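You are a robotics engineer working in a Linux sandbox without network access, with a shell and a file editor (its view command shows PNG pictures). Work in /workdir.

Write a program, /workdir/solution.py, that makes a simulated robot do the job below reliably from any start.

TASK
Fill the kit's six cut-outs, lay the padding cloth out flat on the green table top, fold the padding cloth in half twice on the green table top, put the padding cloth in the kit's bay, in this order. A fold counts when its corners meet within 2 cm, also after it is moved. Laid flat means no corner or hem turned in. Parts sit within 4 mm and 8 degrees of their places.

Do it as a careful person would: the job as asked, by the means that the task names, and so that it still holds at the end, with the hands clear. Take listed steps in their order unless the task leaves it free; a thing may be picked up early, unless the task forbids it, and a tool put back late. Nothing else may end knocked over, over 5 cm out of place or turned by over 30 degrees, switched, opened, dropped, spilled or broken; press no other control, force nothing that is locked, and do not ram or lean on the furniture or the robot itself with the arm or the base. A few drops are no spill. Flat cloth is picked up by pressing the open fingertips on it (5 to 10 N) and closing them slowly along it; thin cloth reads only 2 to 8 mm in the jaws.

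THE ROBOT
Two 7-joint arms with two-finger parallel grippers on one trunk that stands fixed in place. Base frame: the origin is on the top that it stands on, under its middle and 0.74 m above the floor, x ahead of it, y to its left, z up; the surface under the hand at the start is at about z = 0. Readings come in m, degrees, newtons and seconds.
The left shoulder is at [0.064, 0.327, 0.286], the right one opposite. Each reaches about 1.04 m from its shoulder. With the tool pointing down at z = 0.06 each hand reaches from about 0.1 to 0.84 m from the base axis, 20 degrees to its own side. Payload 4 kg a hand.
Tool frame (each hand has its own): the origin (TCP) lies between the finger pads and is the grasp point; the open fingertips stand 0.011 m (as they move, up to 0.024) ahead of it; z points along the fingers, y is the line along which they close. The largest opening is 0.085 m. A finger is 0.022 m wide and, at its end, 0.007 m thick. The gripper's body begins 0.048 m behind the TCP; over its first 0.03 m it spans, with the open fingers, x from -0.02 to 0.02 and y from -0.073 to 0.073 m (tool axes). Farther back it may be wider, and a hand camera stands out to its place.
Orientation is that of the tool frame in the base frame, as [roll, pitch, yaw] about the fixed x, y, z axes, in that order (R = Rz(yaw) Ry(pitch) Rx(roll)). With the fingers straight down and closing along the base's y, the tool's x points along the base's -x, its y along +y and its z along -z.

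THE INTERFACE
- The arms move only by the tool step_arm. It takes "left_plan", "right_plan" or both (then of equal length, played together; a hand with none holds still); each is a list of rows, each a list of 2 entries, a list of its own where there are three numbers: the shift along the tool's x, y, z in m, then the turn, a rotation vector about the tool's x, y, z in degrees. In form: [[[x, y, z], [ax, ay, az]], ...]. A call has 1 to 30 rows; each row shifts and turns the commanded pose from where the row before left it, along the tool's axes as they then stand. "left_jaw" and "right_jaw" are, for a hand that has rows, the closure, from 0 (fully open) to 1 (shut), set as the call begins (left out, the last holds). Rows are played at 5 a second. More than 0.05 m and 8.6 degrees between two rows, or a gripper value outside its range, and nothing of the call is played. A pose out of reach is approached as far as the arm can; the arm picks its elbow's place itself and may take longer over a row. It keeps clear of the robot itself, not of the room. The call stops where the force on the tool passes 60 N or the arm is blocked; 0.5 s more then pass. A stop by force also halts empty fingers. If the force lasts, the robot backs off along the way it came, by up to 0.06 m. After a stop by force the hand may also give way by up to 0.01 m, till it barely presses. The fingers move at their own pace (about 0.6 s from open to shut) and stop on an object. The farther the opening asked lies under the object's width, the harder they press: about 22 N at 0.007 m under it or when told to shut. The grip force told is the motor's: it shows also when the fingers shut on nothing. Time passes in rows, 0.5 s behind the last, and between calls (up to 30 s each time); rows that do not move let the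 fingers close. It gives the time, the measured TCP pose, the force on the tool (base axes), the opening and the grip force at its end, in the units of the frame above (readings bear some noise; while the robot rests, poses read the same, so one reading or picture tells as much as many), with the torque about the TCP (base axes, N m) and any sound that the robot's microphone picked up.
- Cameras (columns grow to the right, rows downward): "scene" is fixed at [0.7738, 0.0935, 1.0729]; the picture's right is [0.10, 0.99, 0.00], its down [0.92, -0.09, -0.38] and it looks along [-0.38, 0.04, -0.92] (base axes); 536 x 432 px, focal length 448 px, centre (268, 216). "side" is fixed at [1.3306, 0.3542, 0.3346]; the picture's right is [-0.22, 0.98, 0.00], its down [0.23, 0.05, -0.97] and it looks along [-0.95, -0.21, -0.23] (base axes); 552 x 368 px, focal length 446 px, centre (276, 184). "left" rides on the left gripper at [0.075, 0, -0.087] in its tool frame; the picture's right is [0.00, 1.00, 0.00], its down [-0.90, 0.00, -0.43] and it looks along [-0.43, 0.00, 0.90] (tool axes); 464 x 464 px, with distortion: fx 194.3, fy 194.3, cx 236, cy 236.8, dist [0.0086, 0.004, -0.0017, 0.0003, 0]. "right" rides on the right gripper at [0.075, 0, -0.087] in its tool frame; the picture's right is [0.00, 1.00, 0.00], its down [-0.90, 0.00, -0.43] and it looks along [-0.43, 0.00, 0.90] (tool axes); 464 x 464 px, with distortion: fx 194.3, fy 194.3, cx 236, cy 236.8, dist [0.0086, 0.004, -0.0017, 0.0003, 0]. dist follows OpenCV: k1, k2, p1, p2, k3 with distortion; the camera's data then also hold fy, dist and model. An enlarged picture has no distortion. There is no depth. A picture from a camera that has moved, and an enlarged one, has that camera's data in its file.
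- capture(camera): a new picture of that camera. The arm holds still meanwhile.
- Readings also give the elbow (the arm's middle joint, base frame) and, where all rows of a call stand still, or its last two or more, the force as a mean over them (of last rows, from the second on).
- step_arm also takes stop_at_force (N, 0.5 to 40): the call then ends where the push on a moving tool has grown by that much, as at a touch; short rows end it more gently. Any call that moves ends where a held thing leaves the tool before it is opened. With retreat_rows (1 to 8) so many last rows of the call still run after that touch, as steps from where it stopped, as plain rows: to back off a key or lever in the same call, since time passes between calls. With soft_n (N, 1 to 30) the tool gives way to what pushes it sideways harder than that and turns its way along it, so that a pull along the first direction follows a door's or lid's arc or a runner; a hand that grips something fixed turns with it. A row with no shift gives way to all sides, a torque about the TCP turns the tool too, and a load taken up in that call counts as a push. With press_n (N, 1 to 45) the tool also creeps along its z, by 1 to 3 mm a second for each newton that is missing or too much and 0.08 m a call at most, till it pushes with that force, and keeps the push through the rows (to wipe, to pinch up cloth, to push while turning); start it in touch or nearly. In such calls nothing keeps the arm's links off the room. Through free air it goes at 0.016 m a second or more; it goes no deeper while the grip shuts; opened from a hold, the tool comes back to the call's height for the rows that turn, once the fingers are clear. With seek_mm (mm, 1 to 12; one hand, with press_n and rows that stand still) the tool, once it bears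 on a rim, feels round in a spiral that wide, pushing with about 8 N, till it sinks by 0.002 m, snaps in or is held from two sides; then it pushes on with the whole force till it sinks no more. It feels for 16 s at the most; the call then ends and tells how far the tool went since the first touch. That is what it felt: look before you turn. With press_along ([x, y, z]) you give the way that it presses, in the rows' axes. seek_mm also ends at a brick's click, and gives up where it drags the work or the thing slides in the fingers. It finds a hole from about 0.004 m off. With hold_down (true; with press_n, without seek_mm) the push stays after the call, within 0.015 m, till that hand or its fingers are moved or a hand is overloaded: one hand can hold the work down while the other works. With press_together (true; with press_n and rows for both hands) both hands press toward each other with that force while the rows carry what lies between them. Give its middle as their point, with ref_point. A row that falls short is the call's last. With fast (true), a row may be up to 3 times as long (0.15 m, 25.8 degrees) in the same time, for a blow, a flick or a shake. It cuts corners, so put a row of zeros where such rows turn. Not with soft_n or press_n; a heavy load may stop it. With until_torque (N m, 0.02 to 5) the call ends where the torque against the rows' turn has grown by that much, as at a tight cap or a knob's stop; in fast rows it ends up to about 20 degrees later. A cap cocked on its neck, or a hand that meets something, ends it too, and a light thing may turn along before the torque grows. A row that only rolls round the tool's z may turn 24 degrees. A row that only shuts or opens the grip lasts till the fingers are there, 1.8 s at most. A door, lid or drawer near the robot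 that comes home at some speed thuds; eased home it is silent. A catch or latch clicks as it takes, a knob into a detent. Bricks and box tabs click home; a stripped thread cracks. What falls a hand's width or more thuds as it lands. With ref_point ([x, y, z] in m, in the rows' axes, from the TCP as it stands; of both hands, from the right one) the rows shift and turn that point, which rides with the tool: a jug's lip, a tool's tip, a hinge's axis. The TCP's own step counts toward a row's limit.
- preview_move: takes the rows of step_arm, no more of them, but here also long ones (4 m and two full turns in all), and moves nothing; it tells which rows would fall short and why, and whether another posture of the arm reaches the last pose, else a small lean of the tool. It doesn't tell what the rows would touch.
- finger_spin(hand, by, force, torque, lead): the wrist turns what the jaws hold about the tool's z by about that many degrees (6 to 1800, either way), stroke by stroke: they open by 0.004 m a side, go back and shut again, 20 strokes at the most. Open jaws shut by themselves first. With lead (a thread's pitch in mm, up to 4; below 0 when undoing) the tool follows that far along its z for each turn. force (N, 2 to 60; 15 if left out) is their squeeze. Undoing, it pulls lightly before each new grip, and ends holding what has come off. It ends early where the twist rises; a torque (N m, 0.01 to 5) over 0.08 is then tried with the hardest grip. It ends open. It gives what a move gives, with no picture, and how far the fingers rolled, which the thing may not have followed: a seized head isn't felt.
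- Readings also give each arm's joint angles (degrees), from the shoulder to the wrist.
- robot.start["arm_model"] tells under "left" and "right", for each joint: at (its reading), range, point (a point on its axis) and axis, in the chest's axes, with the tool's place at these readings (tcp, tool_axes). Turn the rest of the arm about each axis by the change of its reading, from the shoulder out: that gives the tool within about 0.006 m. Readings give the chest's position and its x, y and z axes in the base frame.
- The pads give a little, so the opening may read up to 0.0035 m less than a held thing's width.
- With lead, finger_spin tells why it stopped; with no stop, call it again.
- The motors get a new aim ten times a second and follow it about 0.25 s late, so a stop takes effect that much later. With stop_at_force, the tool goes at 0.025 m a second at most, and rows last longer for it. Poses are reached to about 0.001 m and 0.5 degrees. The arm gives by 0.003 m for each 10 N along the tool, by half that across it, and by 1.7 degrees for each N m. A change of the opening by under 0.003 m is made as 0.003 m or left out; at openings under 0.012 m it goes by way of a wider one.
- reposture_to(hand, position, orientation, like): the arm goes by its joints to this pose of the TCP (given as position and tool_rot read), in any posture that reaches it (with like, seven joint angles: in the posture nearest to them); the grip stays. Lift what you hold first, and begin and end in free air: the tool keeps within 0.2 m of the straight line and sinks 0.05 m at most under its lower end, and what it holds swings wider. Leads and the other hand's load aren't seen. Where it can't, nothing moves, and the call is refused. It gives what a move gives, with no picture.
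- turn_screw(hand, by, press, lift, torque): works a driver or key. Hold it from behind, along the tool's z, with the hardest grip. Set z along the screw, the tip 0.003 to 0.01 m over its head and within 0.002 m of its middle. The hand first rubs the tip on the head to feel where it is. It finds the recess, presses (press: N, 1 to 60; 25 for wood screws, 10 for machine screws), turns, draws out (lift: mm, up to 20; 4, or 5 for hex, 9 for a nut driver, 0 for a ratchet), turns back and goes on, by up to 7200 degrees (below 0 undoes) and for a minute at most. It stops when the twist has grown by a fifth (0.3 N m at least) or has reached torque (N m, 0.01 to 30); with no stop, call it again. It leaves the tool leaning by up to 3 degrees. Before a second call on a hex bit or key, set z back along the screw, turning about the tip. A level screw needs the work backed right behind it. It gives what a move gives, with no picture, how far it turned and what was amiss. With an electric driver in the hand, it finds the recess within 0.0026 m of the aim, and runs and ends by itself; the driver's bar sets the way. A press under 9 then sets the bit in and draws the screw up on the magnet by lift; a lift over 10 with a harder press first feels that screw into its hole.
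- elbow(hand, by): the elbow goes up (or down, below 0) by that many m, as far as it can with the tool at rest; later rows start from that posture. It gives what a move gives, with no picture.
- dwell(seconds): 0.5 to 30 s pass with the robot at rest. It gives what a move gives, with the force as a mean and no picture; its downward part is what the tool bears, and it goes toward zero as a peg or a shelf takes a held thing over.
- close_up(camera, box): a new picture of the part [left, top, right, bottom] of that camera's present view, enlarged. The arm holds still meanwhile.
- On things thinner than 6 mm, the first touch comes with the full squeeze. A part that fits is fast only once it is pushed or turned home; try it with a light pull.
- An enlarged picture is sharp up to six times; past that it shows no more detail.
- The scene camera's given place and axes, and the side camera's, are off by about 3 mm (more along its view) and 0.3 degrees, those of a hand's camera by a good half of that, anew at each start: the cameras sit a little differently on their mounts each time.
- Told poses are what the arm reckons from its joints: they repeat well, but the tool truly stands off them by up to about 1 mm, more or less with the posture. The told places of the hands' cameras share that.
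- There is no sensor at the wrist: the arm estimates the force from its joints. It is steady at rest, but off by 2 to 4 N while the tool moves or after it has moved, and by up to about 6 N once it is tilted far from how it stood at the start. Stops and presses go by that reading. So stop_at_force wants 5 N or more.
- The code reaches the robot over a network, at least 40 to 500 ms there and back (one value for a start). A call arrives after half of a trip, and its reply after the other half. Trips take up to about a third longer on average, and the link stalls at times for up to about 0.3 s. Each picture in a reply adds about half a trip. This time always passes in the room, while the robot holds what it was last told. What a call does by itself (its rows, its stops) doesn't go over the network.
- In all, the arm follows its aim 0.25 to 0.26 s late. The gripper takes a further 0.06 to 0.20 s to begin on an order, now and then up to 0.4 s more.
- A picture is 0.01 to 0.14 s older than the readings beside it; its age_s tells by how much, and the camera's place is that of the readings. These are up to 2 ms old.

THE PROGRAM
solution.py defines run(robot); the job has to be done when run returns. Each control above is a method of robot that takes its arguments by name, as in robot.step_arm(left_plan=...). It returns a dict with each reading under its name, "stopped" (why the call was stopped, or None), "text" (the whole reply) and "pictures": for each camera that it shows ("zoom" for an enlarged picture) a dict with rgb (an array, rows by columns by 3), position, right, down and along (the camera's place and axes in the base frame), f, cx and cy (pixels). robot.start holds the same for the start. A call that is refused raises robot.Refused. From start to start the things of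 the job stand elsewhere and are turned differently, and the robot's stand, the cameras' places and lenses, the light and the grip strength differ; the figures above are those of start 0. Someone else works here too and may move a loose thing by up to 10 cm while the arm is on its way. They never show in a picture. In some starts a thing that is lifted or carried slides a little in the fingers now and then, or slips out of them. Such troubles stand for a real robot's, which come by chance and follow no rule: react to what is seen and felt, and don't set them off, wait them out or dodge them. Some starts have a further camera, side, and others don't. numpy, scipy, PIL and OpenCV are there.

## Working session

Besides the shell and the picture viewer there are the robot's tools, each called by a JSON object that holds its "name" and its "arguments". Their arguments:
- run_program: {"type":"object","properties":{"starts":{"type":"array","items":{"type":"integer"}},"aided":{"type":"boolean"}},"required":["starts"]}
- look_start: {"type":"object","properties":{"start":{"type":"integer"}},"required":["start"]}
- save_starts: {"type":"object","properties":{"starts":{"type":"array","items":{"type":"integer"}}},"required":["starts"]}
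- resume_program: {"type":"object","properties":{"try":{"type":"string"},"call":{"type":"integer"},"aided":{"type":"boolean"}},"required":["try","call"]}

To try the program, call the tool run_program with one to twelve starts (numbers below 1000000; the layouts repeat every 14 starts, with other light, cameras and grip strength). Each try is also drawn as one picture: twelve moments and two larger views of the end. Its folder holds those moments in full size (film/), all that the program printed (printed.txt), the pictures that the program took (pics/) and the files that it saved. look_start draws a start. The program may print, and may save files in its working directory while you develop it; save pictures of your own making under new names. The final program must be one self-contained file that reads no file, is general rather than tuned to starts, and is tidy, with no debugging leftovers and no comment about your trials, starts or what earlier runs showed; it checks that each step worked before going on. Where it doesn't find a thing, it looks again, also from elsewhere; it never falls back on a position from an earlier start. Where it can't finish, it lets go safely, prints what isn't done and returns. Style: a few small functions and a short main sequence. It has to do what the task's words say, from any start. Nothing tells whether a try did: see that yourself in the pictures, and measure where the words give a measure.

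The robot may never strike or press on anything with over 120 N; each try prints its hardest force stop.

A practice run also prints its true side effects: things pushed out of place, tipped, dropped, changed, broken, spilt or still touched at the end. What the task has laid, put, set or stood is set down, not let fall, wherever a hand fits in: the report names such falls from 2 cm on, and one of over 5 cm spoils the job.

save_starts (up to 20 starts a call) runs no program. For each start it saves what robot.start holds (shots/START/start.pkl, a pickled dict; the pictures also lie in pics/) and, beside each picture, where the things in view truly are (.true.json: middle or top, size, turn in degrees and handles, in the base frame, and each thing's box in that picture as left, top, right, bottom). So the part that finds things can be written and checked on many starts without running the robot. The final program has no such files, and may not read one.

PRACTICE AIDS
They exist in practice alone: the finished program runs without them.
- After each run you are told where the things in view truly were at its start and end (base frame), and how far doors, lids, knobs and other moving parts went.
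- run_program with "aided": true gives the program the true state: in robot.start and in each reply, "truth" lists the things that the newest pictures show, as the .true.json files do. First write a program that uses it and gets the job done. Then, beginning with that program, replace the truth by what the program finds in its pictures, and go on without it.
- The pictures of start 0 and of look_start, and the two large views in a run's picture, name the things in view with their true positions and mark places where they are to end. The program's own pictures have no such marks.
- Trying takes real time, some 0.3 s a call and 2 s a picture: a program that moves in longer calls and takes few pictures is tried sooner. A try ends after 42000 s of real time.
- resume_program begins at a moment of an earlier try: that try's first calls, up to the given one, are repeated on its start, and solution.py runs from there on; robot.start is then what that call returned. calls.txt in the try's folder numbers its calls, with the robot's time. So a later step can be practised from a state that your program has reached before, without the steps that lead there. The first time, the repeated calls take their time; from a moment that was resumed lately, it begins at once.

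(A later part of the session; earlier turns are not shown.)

```bash
cd /workdir && cat src/a_core.py src/f_hands.py
```

```text
"""Fill the kit's cut-outs, spread the padding cloth, fold it twice and put it in the bay."""
import contextlib
import itertools
from collections import namedtuple

import cv2
import numpy as np
from scipy.optimize import least_squares
from scipy.spatial.transform import Rotation

SIDE = {"left": 1, "right": -1}
FULL_GAP = 0.085
OTHER = {"left": "right", "right": "left"}
STILL = [[0, 0, 0], [0, 0, 0]]

# A hand's pose: TCP place, yaw (the camera is on the side yaw + 180, the jaws close along
# yaw + 90) and tilt (the way the wrist leans, in degrees; None leans only as reach needs).
Pose = namedtuple("Pose", "xy z yaw tilt", defaults=(None, None))


class Failed(Exception):
    """A step of the job could not be done."""


# ---------------------------------------------------------------- geometry

def unit(degrees):
    return np.array([np.cos(np.radians(degrees)), np.sin(np.radians(degrees))])


def heading(vector):
    return np.degrees(np.arctan2(vector[1], vector[0]))


def length(vectors):
    return np.linalg.norm(vectors, axis=-1)


def cross(a, b):
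    return a[..., 0] * b[..., 1] - a[..., 1] * b[..., 0]


def wrap(angle, centre=0, period=360):
    return (angle - centre + period / 2) % period - period / 2 + centre


def turned(points, degrees):
    return np.asarray(points, float) @ np.array([unit(degrees), unit(degrees + 90)])


def raised(points, z):
    points = np.asarray(points, float)
    return np.concatenate([points, np.full(points.shape[:-1] + (1,), z)], -1)


def tool_rotation(yaw, tilt=(0, 0)):
    upright = Rotation.from_euler("xyz", [180, 0, 180 + yaw], degrees=True)
    return Rotation.from_rotvec([-tilt[1], tilt[0], 0], degrees=True) * upright


def shoulder(hand):
    return np.array([0.064, 0.327 * SIDE[hand]])


def reach(hand, xy):
    return length(xy - shoulder(hand))


def easy_yaw(hand, xy):
    """The yaw at which the wrist joint is in the middle of its range."""
    return heading(xy - shoulder(hand)) + 180


def fitting_yaw(hand, xy, yaw, period=360):
    return wrap(yaw, easy_yaw(hand, xy), period)


def strain(hand, xy, yaw):
    """A cost that grows as a yaw nears the end of the wrist's range."""
    turn = abs(yaw - easy_yaw(hand, xy))
    return turn / 100 + max(turn - 125, 0) / 5 + max(turn - 155, 0) * 3


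def needed_tilt(hand, xy, z, way=None):
    """The smallest lean of the tool, along a way or else to the shoulder, that lets the arm get there."""
    upper, fore, tool = 0.421, 0.315, 0.31
    way = unit(easy_yaw(hand, xy) if way is None else way)
    for lean in sorted(range(-50, 51), key=abs):
        wrist = xy + tool * np.sin(np.radians(lean)) * way
        out, up = reach(hand, wrist), z + tool * np.cos(np.radians(lean)) - 0.286
        span = np.hypot(out, up)
        if 0.262 < span < 0.715:
            opening = np.arccos((upper ** 2 + span ** 2 - fore ** 2) / (2 * upper * span))
            lift = np.degrees(np.arctan2(out, up) - opening)
            bend = np.degrees(np.arccos((span ** 2 - upper ** 2 - fore ** 2) / (2 * upper * fore)))
            if lift > 8 and 180 - lift - bend - lean * way @ unit(easy_yaw(hand, wrist)) < 110:
                return lean * way
    return np.zeros(2)


def leans(hands, poses):
    """The tilts for hands that move together: as reach needs, the left one away from the right when they are close."""
    apart = np.subtract(poses[0].xy, poses[-1].xy)
    way = heading(apart) + 90 if 0 < length(apart) < 0.3 else None
    splay = 11 * unit(heading(apart)) * (0 < length(apart) < 0.16)
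    return [needed_tilt(hand, pose.xy, pose.z, way) + side * splay * (hand == "left")
            for hand, pose, side in zip(hands, poses, (1, -1))]


# ---------------------------------------------------------------- arms

class Arms:
    """Moves the hands through poses; keeps the latest readings, and which hands have shut on cloth."""

    def __init__(self, robot):
        self.robot = robot
        self.reading = robot.start
        self.laden = set()

    def call(self, control, **arguments):
        reply = getattr(self.robot, control)(**arguments)
        if "left_position" in reply:
            self.reading = reply
        self.laden = {hand for hand in self.laden if arguments.get(hand + "_jaw", 1) == 1}
        dev.called(self, control, reply)  #dev
        return reply

    def gap(self, hand):
        return self.reading[hand + "_finger_gap"]

    def force(self, hand):
        return np.array(self.reading[hand + "_wrist_force"])

    def pose(self, hand):
        """The measured pose, its yaw counted as the wrist joint is wound."""
        x, y, z = self.reading[hand + "_position"]
        rotation = Rotation.from_euler("xyz", self.reading[hand + "_tool_rot"], degrees=True)
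        spin = (rotation * tool_rotation(0).inv()).as_quat()
        wound = easy_yaw(hand, (x, y)) - SIDE[hand] * self.reading[hand + "_joint angles"][6]
        yaw = wrap(np.degrees(2 * np.arctan2(spin[2], spin[3])), wound)
        lean = (rotation * tool_rotation(yaw).inv()).as_rotvec(degrees=True)
        return Pose(np.array([x, y]), z, yaw, np.array([lean[1], -lean[0]]))

    def rows(self, paths, step, turn):
        """Rows that take the hands through their lists of poses together."""
        now = {hand: np.hstack(self.pose(hand)) for hand in paths}
        plans = {hand + "_plan": [] for hand in paths}
        for poses in zip(*paths.values()):
            goals = {hand: np.hstack([xy, z, now[hand][3] if yaw is None else yaw, lean if tilt is None else tilt])
                     for hand, (xy, z, yaw, tilt), lean in zip(paths, poses, leans(paths, poses))}
            changes = np.array([goals[hand] - now[hand] for hand in paths])
            count = 1 + int(max(length(changes[:, :3]).max() / step, length(changes[:, 3:]).max() / turn))
            for hand, change in zip(paths, changes):
                rotations = [tool_rotation(state[3], state[4:])
                             for state in np.linspace(now[hand], goals[hand], count + 1)]
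                plans[hand + "_plan"] += [[a.inv().apply(change[:3] / count).tolist(),
                                           (a.inv() * b).as_rotvec(degrees=True).tolist()]
                                          for a, b in zip(rotations, rotations[1:])]
            now = goals
        return plans

    def move(self, paths, step=0.045, turn=8, settle=0, gap=None, **options):
        """Takes each hand through its list of poses; tells whether all arrived."""
        plans = {name: plan + [STILL] * settle for name, plan in self.rows(paths, step, turn).items()}
        if gap is not None:
            options.update({hand + "_jaw": 1 - gap / FULL_GAP for hand in paths})
        for first in range(0, max(map(len, plans.values())), 30):
            part = {name: plan[first:first + 30] for name, plan in plans.items()}
            if self.call("step_arm", **part, **options)["stopped"]:
                return False
        dev.short(self, paths)  #dev
        return all(length(np.hstack(self.pose(hand))[:3] - np.hstack(path[-1][:2])) < 0.014
                   for hand, path in paths.items())

    def go(self, hand, *path, **options):
        return self.move({hand: path}, **options)

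    def can(self, paths):
        """Whether the hands would get through their poses."""
        reply = self.call("preview_move", **self.rows(paths, 0.3, 60))
        dev.log("preview", reply["text"][:150])  #dev
        return not any("fall short" in key for key in reply)

    def grip(self, hands, gap, rows=3, **options):
        """Sets the jaws while the hands stand still."""
        for hand in hands:
            options.update({hand + "_plan": [STILL] * rows, hand + "_jaw": 1 - gap / FULL_GAP})
        return self.call("step_arm", **options)

    def rise(self, hands, z, **options):
        poses = {hand: self.pose(hand) for hand in hands}
        return self.move({hand: [Pose(pose.xy, max(pose.z, z))] for hand, pose in poses.items()}, **options)

    def travel(self, hand, goal, *rest, **options):
        """Goes to a pose on an arc round the shoulder, which a straight line may pass too near."""
        here = self.pose(hand)
        ends = [(easy_yaw(hand, xy), reach(hand, xy), z, here.yaw if yaw is None else yaw)
                for xy, z, yaw, _ in (here, goal)]
        arc = np.linspace(*ends, 2 + int(abs(ends[1][0] - ends[0][0]) / 25))[1:-1]
        path = [Pose(shoulder(hand) - max(out, 0.29) * unit(angle), z, yaw) for angle, out, z, yaw in arc]
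        return self.go(hand, *path, goal, *rest, **options)

    def park(self, hand, swing=20):
        """Takes a hand up and aside, and unwinds its arm if that is in an awkward posture."""
        spot, pose = shoulder(hand) + 0.52 * unit(SIDE[hand] * swing), self.pose(hand)
        outside = shoulder(hand) - max(reach(hand, pose.xy), 0.34) * unit(easy_yaw(hand, pose.xy))
        if length(pose.xy - spot) > 0.01:
            self.go(hand, Pose(pose.xy, max(pose.z, 0.13)), Pose(outside, max(pose.z, 0.3)))
            self.travel(hand, Pose(spot, 0.36, 180))
        joints = self.reading[hand + "_joint angles"]
        if joints[1] < 3 or abs(joints[2]) > 50 or length(self.pose(hand).xy - spot) > 0.02:
            dev.log("reposture", hand, joints)  #dev
            with contextlib.suppress(self.robot.Refused):
                self.call("reposture_to", hand=hand, position=[*spot.tolist(), 0.36],
                          orientation=[180, 0, 0], like=[-swing, 30, 0, 90, 0, 70, swing])

    def park_both(self):
        """Parks the farther hand first, since it stands in the other's way."""
        for hand in sorted(SIDE, key=lambda each: -self.pose(each).xy[0]):
            self.park(hand)


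# ---------------------------------------------------------------- handling the cloth

PINCH, TOUCH_Z, LAID_Z, HOVER_Z, PRESS_GAP = 0.044, 0.027, 0.032, 0.11, 0.014

# Hanging cloth meets the table while the hands glide from the height top to the height bottom,
# on a run so long that its lower edge trails out and is not tucked under.
Glide = namedtuple("Glide", "top bottom run")


def stance(rig, grips, turn=0, goal=None):
    """Poses for some (place, closing direction) pairs, easy on the wrists there and after a turn."""
    options = []
    for flips in itertools.product((90, -90), repeat=len(grips)):
        poses = {hand: Pose(xy, TOUCH_Z, fitting_yaw(hand, xy, closing + flip))
                 for (hand, (xy, closing)), flip in zip(grips.items(), flips)}
        cost = sum(strain(hand, xy, yaw) + strain(hand, xy if goal is None else goal, yaw + turn)
                   for hand, (xy, _, yaw, _) in poses.items())
        if len(poses) == 2:
            cameras = [xy - CAMERA[0] * unit(yaw) for xy, _, yaw, _ in poses.values()]
            cost += np.interp(length(cameras[0] - cameras[1]), (0.08, 0.11, 0.25), (500, 2, 0))
        options.append((cost, poses))
    return min(options, key=lambda option: option[0])[1]


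def share_out(*grips):
    """Gives two (place, closing direction) pairs to the hands that are nearest to them."""
    return min(({"left": left, "right": right} for left, right in (grips, grips[::-1])),
               key=lambda option: sum(reach(hand, grip[0]) ** 2 for hand, grip in option.items()))


def come_down(rig, poses, gap):
    """Brings the fingertips just over the table, the nearer hand first; tells whether all hands got there."""
    centre = np.mean([pose.xy for pose in poses.values()], 0)
    order = sorted(poses, key=lambda hand: poses[hand].xy[0])
    for hand in order[1:]:
        rig.park(hand)
    for hand, pose in zip(order, map(poses.get, order)):
        aside = (len(poses) - 1) * max(0.11 - length(pose.xy - centre), 0) * unit(heading(pose.xy - centre))
        rig.rise([hand], HOVER_Z)
        rig.travel(hand, Pose(pose.xy + aside, (rig.pose(hand).z + HOVER_Z) / 2, pose.yaw), gap=gap)
    return (rig.move({hand: [pose._replace(z=HOVER_Z), pose._replace(z=pose.z + 0.035)] for hand, pose in poses.items()})
            and rig.move({hand: [pose] for hand, pose in poses.items()}, step=0.015))


def holding(rig, hands):
    return all(0.0004 < rig.gap(hand) < 0.016 for hand in hands)


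def gather(rig, hands, width, steps, force, pinned=0):
    """Presses the open fingertips on the cloth and closes them slowly along it; the one that lies the way pinned stays put."""
    rig.grip(hands, width, rows=5, press_n=force)
    dev.log("  pressed", [(h, rig.pose(h).z, rig.force(h)[2], rig.pose(h).tilt) for h in hands])  #dev
    starts = {hand: rig.pose(hand).xy for hand in hands}
    for gap in np.linspace(width, 0.005, steps + 1)[1:]:
        rig.move({hand: [rig.pose(hand)._replace(xy=xy + (width - gap) / 2 * pinned)] for hand, xy in starts.items()},
                 settle=1, gap=gap, press_n=force)
    rig.move({hand: [rig.pose(hand)._replace(z=rig.pose(hand).z + 0.0022)] for hand in hands})
    rig.grip(hands, 0, rows=2)
    rig.laden.update(hands)
    dev.log("  pinched", [(h, rig.gap(h), rig.reading[h + "_grasp_force"], rig.pose(h).z, rig.pose(h).xy, rig.pose(h).yaw) for h in hands])  #dev


def pinch(rig, poses, width=PINCH, steps=3, pinned=0):
    """Takes hold of lying cloth, trying again with a hand that gets none; tells whether all hands have it."""
    if not come_down(rig, poses, width):
        return False
    empty = list(poses)
    for force in (8, 10):
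        gather(rig, empty, width, steps, force, pinned)
        empty = [hand for hand in poses if not holding(rig, [hand])]
        if not empty:
            dev.cl("pinched")  #dev
            return True
        rig.rise(empty, TOUCH_Z + 0.012)
        rig.move({hand: [poses[hand]] for hand in empty}, step=0.003, gap=width)
    return False


def apart(rig, span, z):
    """The moves that bring the two hands to a span and a height."""
    line, centre = (rig.pose("left").xy + sign * rig.pose("right").xy for sign in (-1, 1))
    return {hand: [Pose((centre + side * span * unit(heading(line))) / 2, z)] for hand, side in SIDE.items()}


def hand_span(rig):
    return length(rig.pose("left").xy - rig.pose("right").xy)


def let_go(rig, work):
    """Lowers whatever cloth the hands hold to the table, opens them and takes them clear of it and each other."""
    hands = sorted(rig.laden)
    height = max((rig.pose(hand).z for hand in hands), default=0)
    if height > 0.07:
        dev.log("LOWERING", hands, height)  #dev
        if len(hands) == 1:
            rig.park(OTHER[hands[0]], 40)
        for z in min(height, 0.33), 0.05:
            carry(rig, hands, [(work.xy, z, 0)], step=0.02)
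    if hands:
        rig.grip(hands, 0.03)
    rig.rise(SIDE, HOVER_Z, step=0.02)
    if hand_span(rig) < 0.22:
        rig.move(apart(rig, 0.24, HOVER_Z + 0.02))


def carry(rig, hands, stops, **options):
    """Moves hands as one through some (place, height, turn) stops; tells whether they got there with the cloth."""
    held = {hand: rig.pose(hand) for hand in hands}
    centre = np.mean([pose.xy for pose in held.values()], 0)
    paths = {hand: [Pose(xy + turned(pose.xy - centre, turn), z, pose.yaw + turn) for xy, z, turn in stops]
             for hand, pose in held.items()}
    rig.move(paths, **options)
    return holding(rig, hands) and all(length(rig.pose(hand).xy - paths[hand][-1].xy) < 0.04 for hand in hands)


def hang(rig, goal, high, turn):
    """Lifts the cloth with both hands till it hangs, and turns it on its way to a place."""
    centre, z = (rig.pose("left").xy + rig.pose("right").xy) / 2, rig.pose("left").z
    early = min(0.3, 0.25 * high / length(goal - centre))
    stops = [(centre + (goal - centre) * early * share, max(high * share, z), 0) for share in (0.5, 1)]
    stops += [(centre + (goal - centre) * (early + (1 - early) * share), high, turn * share) for share in (0.25, 0.5, 0.75, 1)]
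    done = carry(rig, SIDE, stops, step=0.01 + high / 18, settle=4)
    dev.log("  gaps", [rig.gap(h) for h in SIDE]); dev.cl("hang"); dev.peek(rig, "side", high)  #dev
    return done


def lay(rig, turn, end, glide):
    """Hangs the held cloth, turns it, and draws it down flat up to a place."""
    way = unit(end.yaw)
    low = end.xy - 0.95 * (glide.bottom - LAID_Z) * way
    draw = [(low - glide.run * way, glide.top, 0), (low, glide.bottom, 0), (end.xy - 0.01 * way, LAID_Z + 0.012, 0), (end.xy, LAID_Z, 0)]
    done = hang(rig, draw[0][0], glide.top + 0.02, turn) and carry(rig, SIDE, draw, step=0.03, settle=1)
    dev.cl("laid")  #dev
    return done
```

```bash
cd /workdir && cat src/e_shape.py src/g_spread.py
```

```text
# ---------------------------------------------------------------- seeing the cloth

CLOTH, SPACING = 0.314, 0.002
Corner = namedtuple("Corner", "tip behind ahead angle index")
Work = namedtuple("Work", "xy yaw edge tray")


def trace(picture, centre, half):
    """The largest patch of cloth in a picture, as evenly spaced points counter-clockwise round it."""
    plan = Plan(picture, centre, half, 0.001 if half < 0.35 else 0.002, 0.002)
    cloth = cv2.morphologyEx(plan.mask("yellow").astype(np.uint8), cv2.MORPH_OPEN, plan.disc(0.002))
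    for blob in plan.blobs(cloth, 0.006)[:5]:
        border = plan.grown(blob, 0.012) & ~blob
        if blob.sum() * plan.cell ** 2 < 0.003 or (plan.mask("green") | plan.mask("blue"))[border].mean() < 0.25:
            continue
        column, row = max(cv2.findContours(blob.astype(np.uint8), 0, 1)[0], key=len)[::-1, 0].T
        ring = plan.xy[row, column]
        ring = np.mean([np.roll(ring, shift, 0) for shift in (-1, 0, 1)], 0)
        run = np.r_[0, np.cumsum(length(np.diff(ring, axis=0)))]
        return np.array([np.interp(np.arange(0, run[-1], SPACING), run, each) for each in ring.T]).T
    return None


def area(outline):
    return cross(outline, np.roll(outline, -1, 0)).sum() / 2


def middle(outline):
    return np.array(cv2.minEnclosingCircle(outline.astype(np.float32) * 1000)[0]) / 1000


def fit_line(points):
    """A point on the line through some points, and its direction from the first to the last."""
    dx, dy, x, y = cv2.fitLine(np.float32(points) * 1000, cv2.DIST_HUBER, 0, 0.01, 0.001).ravel()
    way = np.array([dx, dy], float)
    return np.array([x, y], float) / 1000, way * np.sign(way @ (points[-1] - points[0]))


def meet(first, second):
    return first[0] + first[1] * cross(second[0] - first[0], second[1]) / cross(first[1], second[1])


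def corners(outline):
    """The outline's pointed places, each with the directions of the edges that leave it."""
    behind, ahead = np.roll(outline, 12, 0) - outline, np.roll(outline, -12, 0) - outline
    angles = (heading(behind.T) - heading(ahead.T)) % 360
    found = []
    for index in np.flatnonzero(angles < 135):
        if angles[index] == np.roll(angles, 8 - index)[:17].min():
            lines = [fit_line(outline[(index + way * np.arange(4, 21)) % len(outline)]) for way in (-1, 1)]
            angle = (heading(lines[0][1]) - heading(lines[1][1])) % 360
            if 20 < angle < 140:
                tip = meet(*lines) if length(meet(*lines) - outline[index]) < 0.008 else outline[index]
                found.append(Corner(tip, lines[0][1], lines[1][1], angle, index))
    return found


def inward(corner):
    return unit(heading(corner.behind + corner.ahead))


def frame(outline):
    """The four corners, counter-clockwise, where the outline's four main sides would meet."""
    points = cv2.boxPoints(cv2.minAreaRect(np.float32(outline) * 1000)).astype(float) / 1000
    for _ in range(2):
        marks = np.sort([length(outline - point).argmin() for point in points])
        sides = np.split(np.roll(outline, -marks[0], 0), marks[1:] - marks[0])
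        if min(map(len, sides)) < 10:
            break
        lines = [fit_line(side) for side in sides]
        points = np.array([meet(lines[i - 1], lines[i]) for i in range(4)])
    return points


def sides(points):
    return length(np.roll(points, -1, 0) - points)


def facing_first(points, way):
    """The four corners rolled round so that the first two are those of the side that faces a way."""
    leading = max(range(4), key=lambda i: unit(heading(points[(i + 1) % 4] - points[i]) - 90) @ unit(way))
    return np.roll(points, -leading, 0)


def extent(outline, way):
    """The corners of the shape that the cloth would fill, the first two facing a way, and its own ends near them."""
    square = facing_first(frame(outline), way)
    return square, outline[np.argmax(outline @ (square - square.mean(0)).T, 0)]


def view_cloth(rig, hand, near, radius, turn=0, shift=0):
    """The cloth's outline as a hand's camera sees it from above a place."""
    yaw = easy_yaw(hand, near) + turn
    picture = rig.look(hand, raised(near, 0), yaw, radius, above=1.45 * radius, shift=shift - 0.1 * radius * unit(yaw))
    outline = trace(picture, near, radius + 0.02)
    dev.keep("cloth", c=near, half=radius + 0.02, outline=outline, green=rig.green.get(hand), hand=hand, bias=rig.bias[hand])  #dev
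    return outline


def overhead(rig, near, radius):
    """The place nearest to a wanted one that the left camera can look down on, and the outline seen from there."""
    back = unit(easy_yaw("left", near))
    over = np.maximum(shoulder("left") - np.clip(reach("left", near), 0.25, 0.62) * back, (0.2, -1))
    cramped = max(0.39 - reach("left", over), 0)
    return over, view_cloth(rig, "left", over, radius, 90 * (cramped > 0), -0.85 * cramped * back)


def survey(rig, near, radius=0.27):
    """Clears the view and gives the cloth's outline, looking for it elsewhere if need be."""
    rig.park_both()
    rig.grip(SIDE, 0)
    elsewhere = (trace(picture, (0.35, 0.1), 0.6) for picture in views(rig))
    for _ in range(8):
        over, outline = overhead(rig, near, radius)
        if outline is None:
            outline = next((each for each in elsewhere if each is not None), None)
            if outline is None:
                break
        elif length(outline - over).max() < radius - 0.02 or radius > 0.25 and length(middle(outline) - near) < 0.015:
            return outline
        near, radius = middle(outline), 0.27
    raise Failed("the cloth was not found")


def work_place(rig, tray):
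    """Where the open cloth has most room, the way along which it is laid there, and the table's edge nearby."""
    way = wrap(tray.yaw, 10, 90)
    wanted, free = 0.355 * unit(way / 3.5), False
    for turn in (-45, 45):
        picture = rig.look("left", raised(wanted, 0), easy_yaw("left", wanted) + turn, 0.6, above=0.38)
        plan = Plan(picture, wanted, 0.4, 0.004)
        free |= plan.mask("green") | plan.mask("yellow")
    taken = ~plan.blobs(free, 0.03)[0]
    square = plan.within(wanted + turned(box(-CLOTH, CLOTH, -CLOTH, CLOTH) / 2, way))
    room = cv2.distanceTransform(1 - cv2.dilate(np.uint8(taken), np.uint8(square)), cv2.DIST_L2, 5) * plan.cell
    merit = np.minimum(room, 0.045) - 0.4 * length(plan.xy - wanted)
    dev.save("room.png", np.dstack([taken * 255, room * 3000, square * 100])[::-1])  #dev
    xy = plan.xy.reshape(-1, 2)[merit.argmax()]
    out, along = np.moveaxis(turned(plan.xy - xy, 90 - tray.yaw), -1, 0)
    rim = np.median([out[~taken & (abs(along - lane) < 0.004)].max() for lane in np.linspace(-0.15, 0.1, 7)])
    return Work(xy, way, Place(xy + turned((rim, -0.045), tray.yaw - 90), tray.yaw + 90), tray)


# ---------------------------------------------------------------- laying the cloth out flat

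OPEN, CURL = 0.84, 0.0125


def tip_pose(hand, corner, over=False):
    """The pose that pinches a corner; drawn out from there, the cloth turns over or it doesn't."""
    xy = corner.tip + 0.03 * inward(corner)
    return Pose(xy, TOUCH_Z, fitting_yaw(hand, xy, heading(inward(corner)) + 180 * (not over)))


def take_up(rig, work, outline, misses, across):
    """Pinches a point that sticks out of the cloth, along its length or across it; gives the hand that has it, or None."""
    options = []
    for corner, hand, over in itertools.product(corners(outline), SIDE, (True, False)):
        pose = tip_pose(hand, corner, over)
        room = min(length(pose.xy), *(reach(each, pose.xy) for each in SIDE), 0.12 + clearance(work.tray, pose.xy))
        cost = abs(corner.angle - 85) / 40 + (10 if across else -25) * length(corner.tip - outline.mean(0))
        cost += 30 * max(0.17 - room, 0)
        cost += 3 * abs(reach(hand, pose.xy) - 0.45) + strain(hand, pose.xy, pose.yaw) / 2 - 2 * over
        cost += 3 * sum(length(pose.xy - miss) < 0.03 for miss in misses)
        if 0.24 < reach(hand, pose.xy) < 0.72:
            options.append((cost, hand, pose))
    if not options:
        raise Failed("the cloth lies where no hand gets at it")
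    _, hand, pose = min(options, key=lambda option: option[0])
    rig.park(OTHER[hand], 40)
    dev.log("take", hand, pose.xy, pose.yaw, dev.which(pose.xy))  #dev
    if pinch(rig, {hand: pose}):
        return hand
    misses.append(pose.xy)
    return None


def draw_out(rig, work, hand):
    """Hangs the cloth from one hand and draws it along the table; gives the corner that trails."""
    lane, yaw = np.array([0, SIDE[hand]]), 180 - 90 * SIDE[hand]
    centre = work.xy * (0.96, 0.6)
    rig.go(hand, Pose(rig.pose(hand).xy, 0.14), step=0.025)
    if not holding(rig, [hand]):
        return None
    rig.travel(hand, Pose(centre, 0.42, yaw), Pose(centre - 0.265 * lane, 0.44, yaw), step=0.035, settle=5)
    dev.log("  gap", rig.gap(hand)); dev.cl("hang"); dev.peek(rig, "side")  #dev
    if holding(rig, [hand]):
        course = (-0.26, 0.415), (0.005, 0.29), (0.245, 0.06), (0.26, 0.045)
        rig.go(hand, *[Pose(centre + along * lane, z) for along, z in course], step=0.03)
    dev.cl("drawn")  #dev
    if not holding(rig, [hand]):
        return None
    outline = view_cloth(rig, OTHER[hand], centre - 0.05 * lane, 0.2, SIDE[hand] * 45)
    found = [] if outline is None else corners(outline)
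    return max(found, key=lambda corner: length(corner.tip - rig.pose(hand).xy), default=None)


def tauten(rig, longest):
    """Lifts the cloth between the hands and draws it straight, with a little slack; tells whether both still have it."""
    rig.move(apart(rig, min(hand_span(rig) - 0.02, longest), 0.1), step=0.02, settle=1)
    if holding(rig, SIDE) and hand_span(rig) < longest - 0.01 and not rig.move(apart(rig, longest, 0.1), step=0.004, stop_at_force=7):
        rig.move(apart(rig, hand_span(rig) - 0.008, 0.1))
    dev.log("  span", hand_span(rig))  #dev
    return holding(rig, SIDE)


def unfurl(rig, work, hand):
    """Lays the cloth that a hand holds down hanging from a corner and a far hem, which leaves a whole hem free."""
    for enough in (0.35, 0.32, 0.29):
        corner = hand and draw_out(rig, work, hand)
        if not corner:
            return
        other, held = OTHER[hand], rig.pose(hand).xy
        dev.log("trailing", corner.tip, corner.angle, length(corner.tip - held), dev.which(corner.tip), [wrap(heading(w) - heading(held - corner.tip)) for w in (corner.behind, corner.ahead)])  #dev
        if length(corner.tip - held) > enough:
            xy = corner.tip + 0.062 * min(corner.behind, corner.ahead, key=lambda way: way[0])
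            xy += 0.02 * unit(heading(held - xy))
            if pinch(rig, stance(rig, {other: (xy, heading(held - xy) + 90)})) and tauten(rig, 0.33):
                line = rig.pose("left").xy - rig.pose("right").xy
                lay(rig, wrap(90 - heading(line)), Place(np.array([work.xy[0] - 0.08, 0.02]), 180), Glide(0.3, 0.26, 0.08))
            return
        let_go(rig, work)
        rig.park(hand, 40)
        hand = other if pinch(rig, {other: tip_pose(other, corner)}) else None


def free_hem(outline, facing):
    """How unlike a whole hem the likeliest edge is, and its two corners; one that faces a way is preferred."""
    options = []
    for first, second in itertools.permutations(corners(outline), 2):
        chord = second.tip - first.tip
        between = np.roll(outline, -first.index, 0)[:(second.index - first.index) % len(outline)]
        if 0.24 < length(chord) < 0.33 and len(between) * SPACING < 0.42:
            bends = [abs(wrap(heading(way) - heading(chord))) for way in (first.ahead, -second.behind)]
            cost = (abs(first.angle - 90) + abs(second.angle - 90) + sum(bends) / 2) / 40
            cost += abs(length(chord) - 0.305) / 0.03 + abs(cross(between - first.tip, chord)).max() / 0.025
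            cost += (1 - unit(heading(chord) - 90) @ facing) / 2
            options.append((cost, first, second))
    return min(options, key=lambda option: option[0], default=(np.inf, None, None))


def lay_open(rig, work, first, second, over=False):
    """Takes the cloth up by a hem's corners and lays it down open, or turned over; gives the way its far hem faces."""
    ends = (first.tip, first.ahead, first.behind), (second.tip, second.behind, second.ahead)
    grips = share_out(*[(tip + 0.031 * hem + 0.015 * side, heading(hem)) for tip, hem, side in ends])
    facing = heading(second.tip - first.tip) - 90
    turn = wrap(work.yaw + 90 - heading(grips["left"][0] - grips["right"][0]))
    way = work.yaw + 180 * ((abs(wrap(facing + turn - work.yaw)) > 90) != over)
    dev.log("hem", first.tip, second.tip, first.angle, second.angle, dev.which(first.tip), dev.which(second.tip), "way", way, "turn", turn)  #dev
    end = Place(work.xy + (CLOTH / 2 - 0.015 - 0.02 * over) * unit(way), way)
    if (pinch(rig, stance(rig, grips, turn, work.xy), PINCH, 4) and tauten(rig, CLOTH - 0.074)
            and lay(rig, turn, end, Glide(0.305, 0.245, 0.12)) and not over):
        rig.grip(SIDE, 0, rows=4, press_n=4)
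        wider = {hand: [Pose(rig.pose(hand).xy + 0.028 * SIDE[hand] * unit(work.yaw + 90), rig.pose(hand).z)] for hand in SIDE}
        rig.move(wider, step=0.008, settle=1, gap=0.056, press_n=4)
    let_go(rig, work)
    return -unit(way)


def nip_corner(rig, hand, yaw, tip, out, missing):
    """Gathers the cloth across a turned-under corner till the tip springs out, and smooths it again."""
    xy = tip - (missing + 0.024) * out
    if come_down(rig, {hand: Pose(xy, TOUCH_Z, fitting_yaw(hand, xy, yaw + 90, 180))}, 0.04):
        for gap, rows in (0.04, 5), (0.031, 2), (0.022, 2), (0.012, 2):
            rig.grip([hand], gap, rows=rows, press_n=7)
        rig.go(hand, Pose(xy + 0.006 * out, rig.pose(hand).z), step=0.005, settle=1)
        rig.grip([hand], 0.044, rows=5, press_n=3)


def iron_corner(rig, hand, yaw, tip, out, missing):
    """Pins the cloth with one finger of a leaning hand while the other lifts a turned-over corner outward and lays it flat."""
    pin, stroke = np.clip(2 * missing + 0.028, 0.055, 0.09), []
    for gap, lean in zip(np.linspace(0.012, pin - 0.02, 7), (12, 12, 12, 11, 9, 6, 0)):
        ahead = np.interp(gap, (0.02, 0.05, FULL_GAP), (0.024, 0.0215, 0.011))
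        along, z = turned((gap / 2 + 0.007, ahead), lean)
        stroke.append((gap, Pose(tip + (along - pin) * out, z + 0.001, yaw, -lean * out)))
    if come_down(rig, {hand: stroke[0][1]._replace(z=TOUCH_Z + 0.002)}, stroke[0][0]):
        for gap, pose in stroke:
            rig.go(hand, pose, turn=3, settle=2, gap=gap, press_n=7)


def unroll_corner(rig, hand, yaw, tip, out, missing):
    """Rolls a turned-under corner out against the table with the fingertips, and draws it back to its place."""
    start = Pose(tip - (missing + 0.012) * out, TOUCH_Z + 0.015, yaw)
    if come_down(rig, {hand: start}, 0):
        rig.go(hand, *[Pose(start.xy - share * missing * out, TOUCH_Z + z) for share, z in ((0.4, 0.005), (2, 0))], step=0.003)
        rig.grip([hand], 0, press_n=5)
        rig.go(hand, Pose(start.xy, rig.pose(hand).z), step=0.008, press_n=3)


def mend_corner(rig, stroke, tip, centre, missing):
    """Works on a curled corner with the hand that reaches it best."""
    hand, out = min(SIDE, key=lambda each: abs(reach(each, tip) - 0.5)), heading(tip - centre)
    rig.park(OTHER[hand])
    stroke(rig, hand, stance(rig, {hand: (tip, out)})[hand].yaw, tip, unit(out), missing)
    dev.cl(stroke.__name__ + " " + str(dev.which(tip)))  #dev
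    rig.rise([hand], 0.06, step=0.012)


def stretch_hem(rig, first, second):
    """Presses on the two ends of a hem and draws them apart."""
    along = heading(second - first)
    inset = turned([(0.017, 0.015), (-0.017, 0.015)], along)
    poses = stance(rig, share_out((first + inset[0], along), (second + inset[1], along)))
    by = max(CLOTH - length(second - first), 0) + 0.012
    if come_down(rig, poses, PRESS_GAP):
        rig.grip(SIDE, PRESS_GAP, rows=4, press_n=4)
        rig.move({hand: [Pose(pose.xy + by / 2 * unit(heading(pose.xy - poses[OTHER[hand]].xy)), rig.pose(hand).z)]
                  for hand, pose in poses.items()}, step=0.004, settle=1, press_n=4)
    rig.rise(SIDE, 0.06, step=0.012)
    dev.cl("stretched %.0f" % (by * 1000))  #dev


def smooth(rig, work, outline):
    """Takes curls and bumps out of open cloth as far as that goes; gives its outline."""
    stretched, plans = {}, {}
    while area(outline) > OPEN * CLOTH ** 2:
        square, ends = extent(outline, work.yaw)
        missing, hems = length(square - ends), sides(ends)
        dev.log("frame", np.round(sides(square) * 1000), np.round(length(square[:2] - square[2:]) * 1000), "hems", np.round(hems * 1000), "missing", np.round(missing * 1000))  #dev
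        curled = [i for i in np.argsort(-missing) if missing[i] > (CURL if i in plans else 0.0095)]
        slack = [i for i in np.argsort(hems) if stretched.get(i, 0) + 0.004 < hems[i] < CLOTH - 0.007]
        if curled and missing.max() < 0.036 and length(square.mean(0) - work.xy) < 0.06:
            worst, large = curled[0], missing[curled[0]] > 0.021
            plan = plans.setdefault(worst, [iron_corner, nip_corner, nip_corner, unroll_corner] if large else
                                    [nip_corner, iron_corner, unroll_corner, nip_corner])
            if len(plan) <= 2 * large:
                break
            mend_corner(rig, plan.pop(0), square[worst], square.mean(0), missing[worst])
        elif slack and not curled and all(hems[i] > CLOTH - 0.02 or i in slack for i in stretched):
            stretched[slack[0]] = hems[slack[0]]
            stretch_hem(rig, ends[slack[0]], ends[(slack[0] + 1) % 4])
        else:
            break
        outline = survey(rig, middle(outline))
        dev.cl("survey area %.2f" % (area(outline) / CLOTH ** 2))  #dev
    return outline


def turn_over(rig, work, first, second):
    """Lays the cloth on its other face, irons the trailing corners there, and lays it open again from these."""
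    dev.log("TURNOVER")  #dev
    facing = lay_open(rig, work, first, second, over=True)
    for strokes_left in 2, 1, 0:
        outline = survey(rig, work.xy)
        dev.cl("survey area %.2f" % (area(outline) / CLOTH ** 2))  #dev
        if area(outline) < 0.7 * CLOTH ** 2:
            return facing
        square, ends = extent(outline, heading(facing))
        missing = length(square - ends)[:2]
        if not (strokes_left and 0.0095 < missing.max() < 0.05):
            break
        mend_corner(rig, iron_corner, square[missing.argmax()], square.mean(0), missing.max())
    _, first, second = free_hem(outline, 8 * facing)
    return lay_open(rig, work, first, second) if first else facing


def flaws(outline):
    """How far the worst corner of open cloth falls short, the way from it to the middle, and how far the worst hem does."""
    if area(outline) < OPEN * CLOTH ** 2:
        return np.inf, np.zeros(2), np.inf
    square, ends = extent(outline, 0)
    missing = length(square - ends)
    return missing.max(), unit(heading(square.mean(0) - square[missing.argmax()])), CLOTH - sides(ends).min()


def spread(rig, work):
    """Opens the cloth out flat and square on the table; gives its corners."""
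    misses, facing, shares, unfurled = [], unit(0) / 2, [0], False
    for attempt in range(30):
        dev.budget(rig, Failed)  #dev
        outline = survey(rig, work.xy)
        dev.cl("SURVEY area %.2f" % (area(outline) / CLOTH ** 2))  #dev
        outline = smooth(rig, work, outline)
        share, (curl, away, slack) = area(outline) / CLOTH ** 2, flaws(outline)
        if curl < CURL and slack < 0.014 + attempt / 2500:
            dev.cl("FLAT calls %d" % dev.N[0])  #dev
            return frame(outline)
        stubborn = CURL <= curl < (0.07 if shares[-1] > OPEN else 0.036)
        cost, first, second = free_hem(outline, 4 * away if stubborn else facing)
        dev.log("hem cost", cost)  #dev
        if cost < 4.3 and len(shares) < 6 and share > np.clip(shares[-1] + 0.05, 0.38, 0.75):
            facing, unfurled = (turn_over if stubborn else lay_open)(rig, work, first, second), False
            shares.append(share)
        else:
            unfurl(rig, work, take_up(rig, work, outline, misses, across=unfurled and share > 0.28))
            let_go(rig, work)
            facing, shares, unfurled = unit(0) / 2, [0], True
    raise Failed("the cloth could not be laid out flat")
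```

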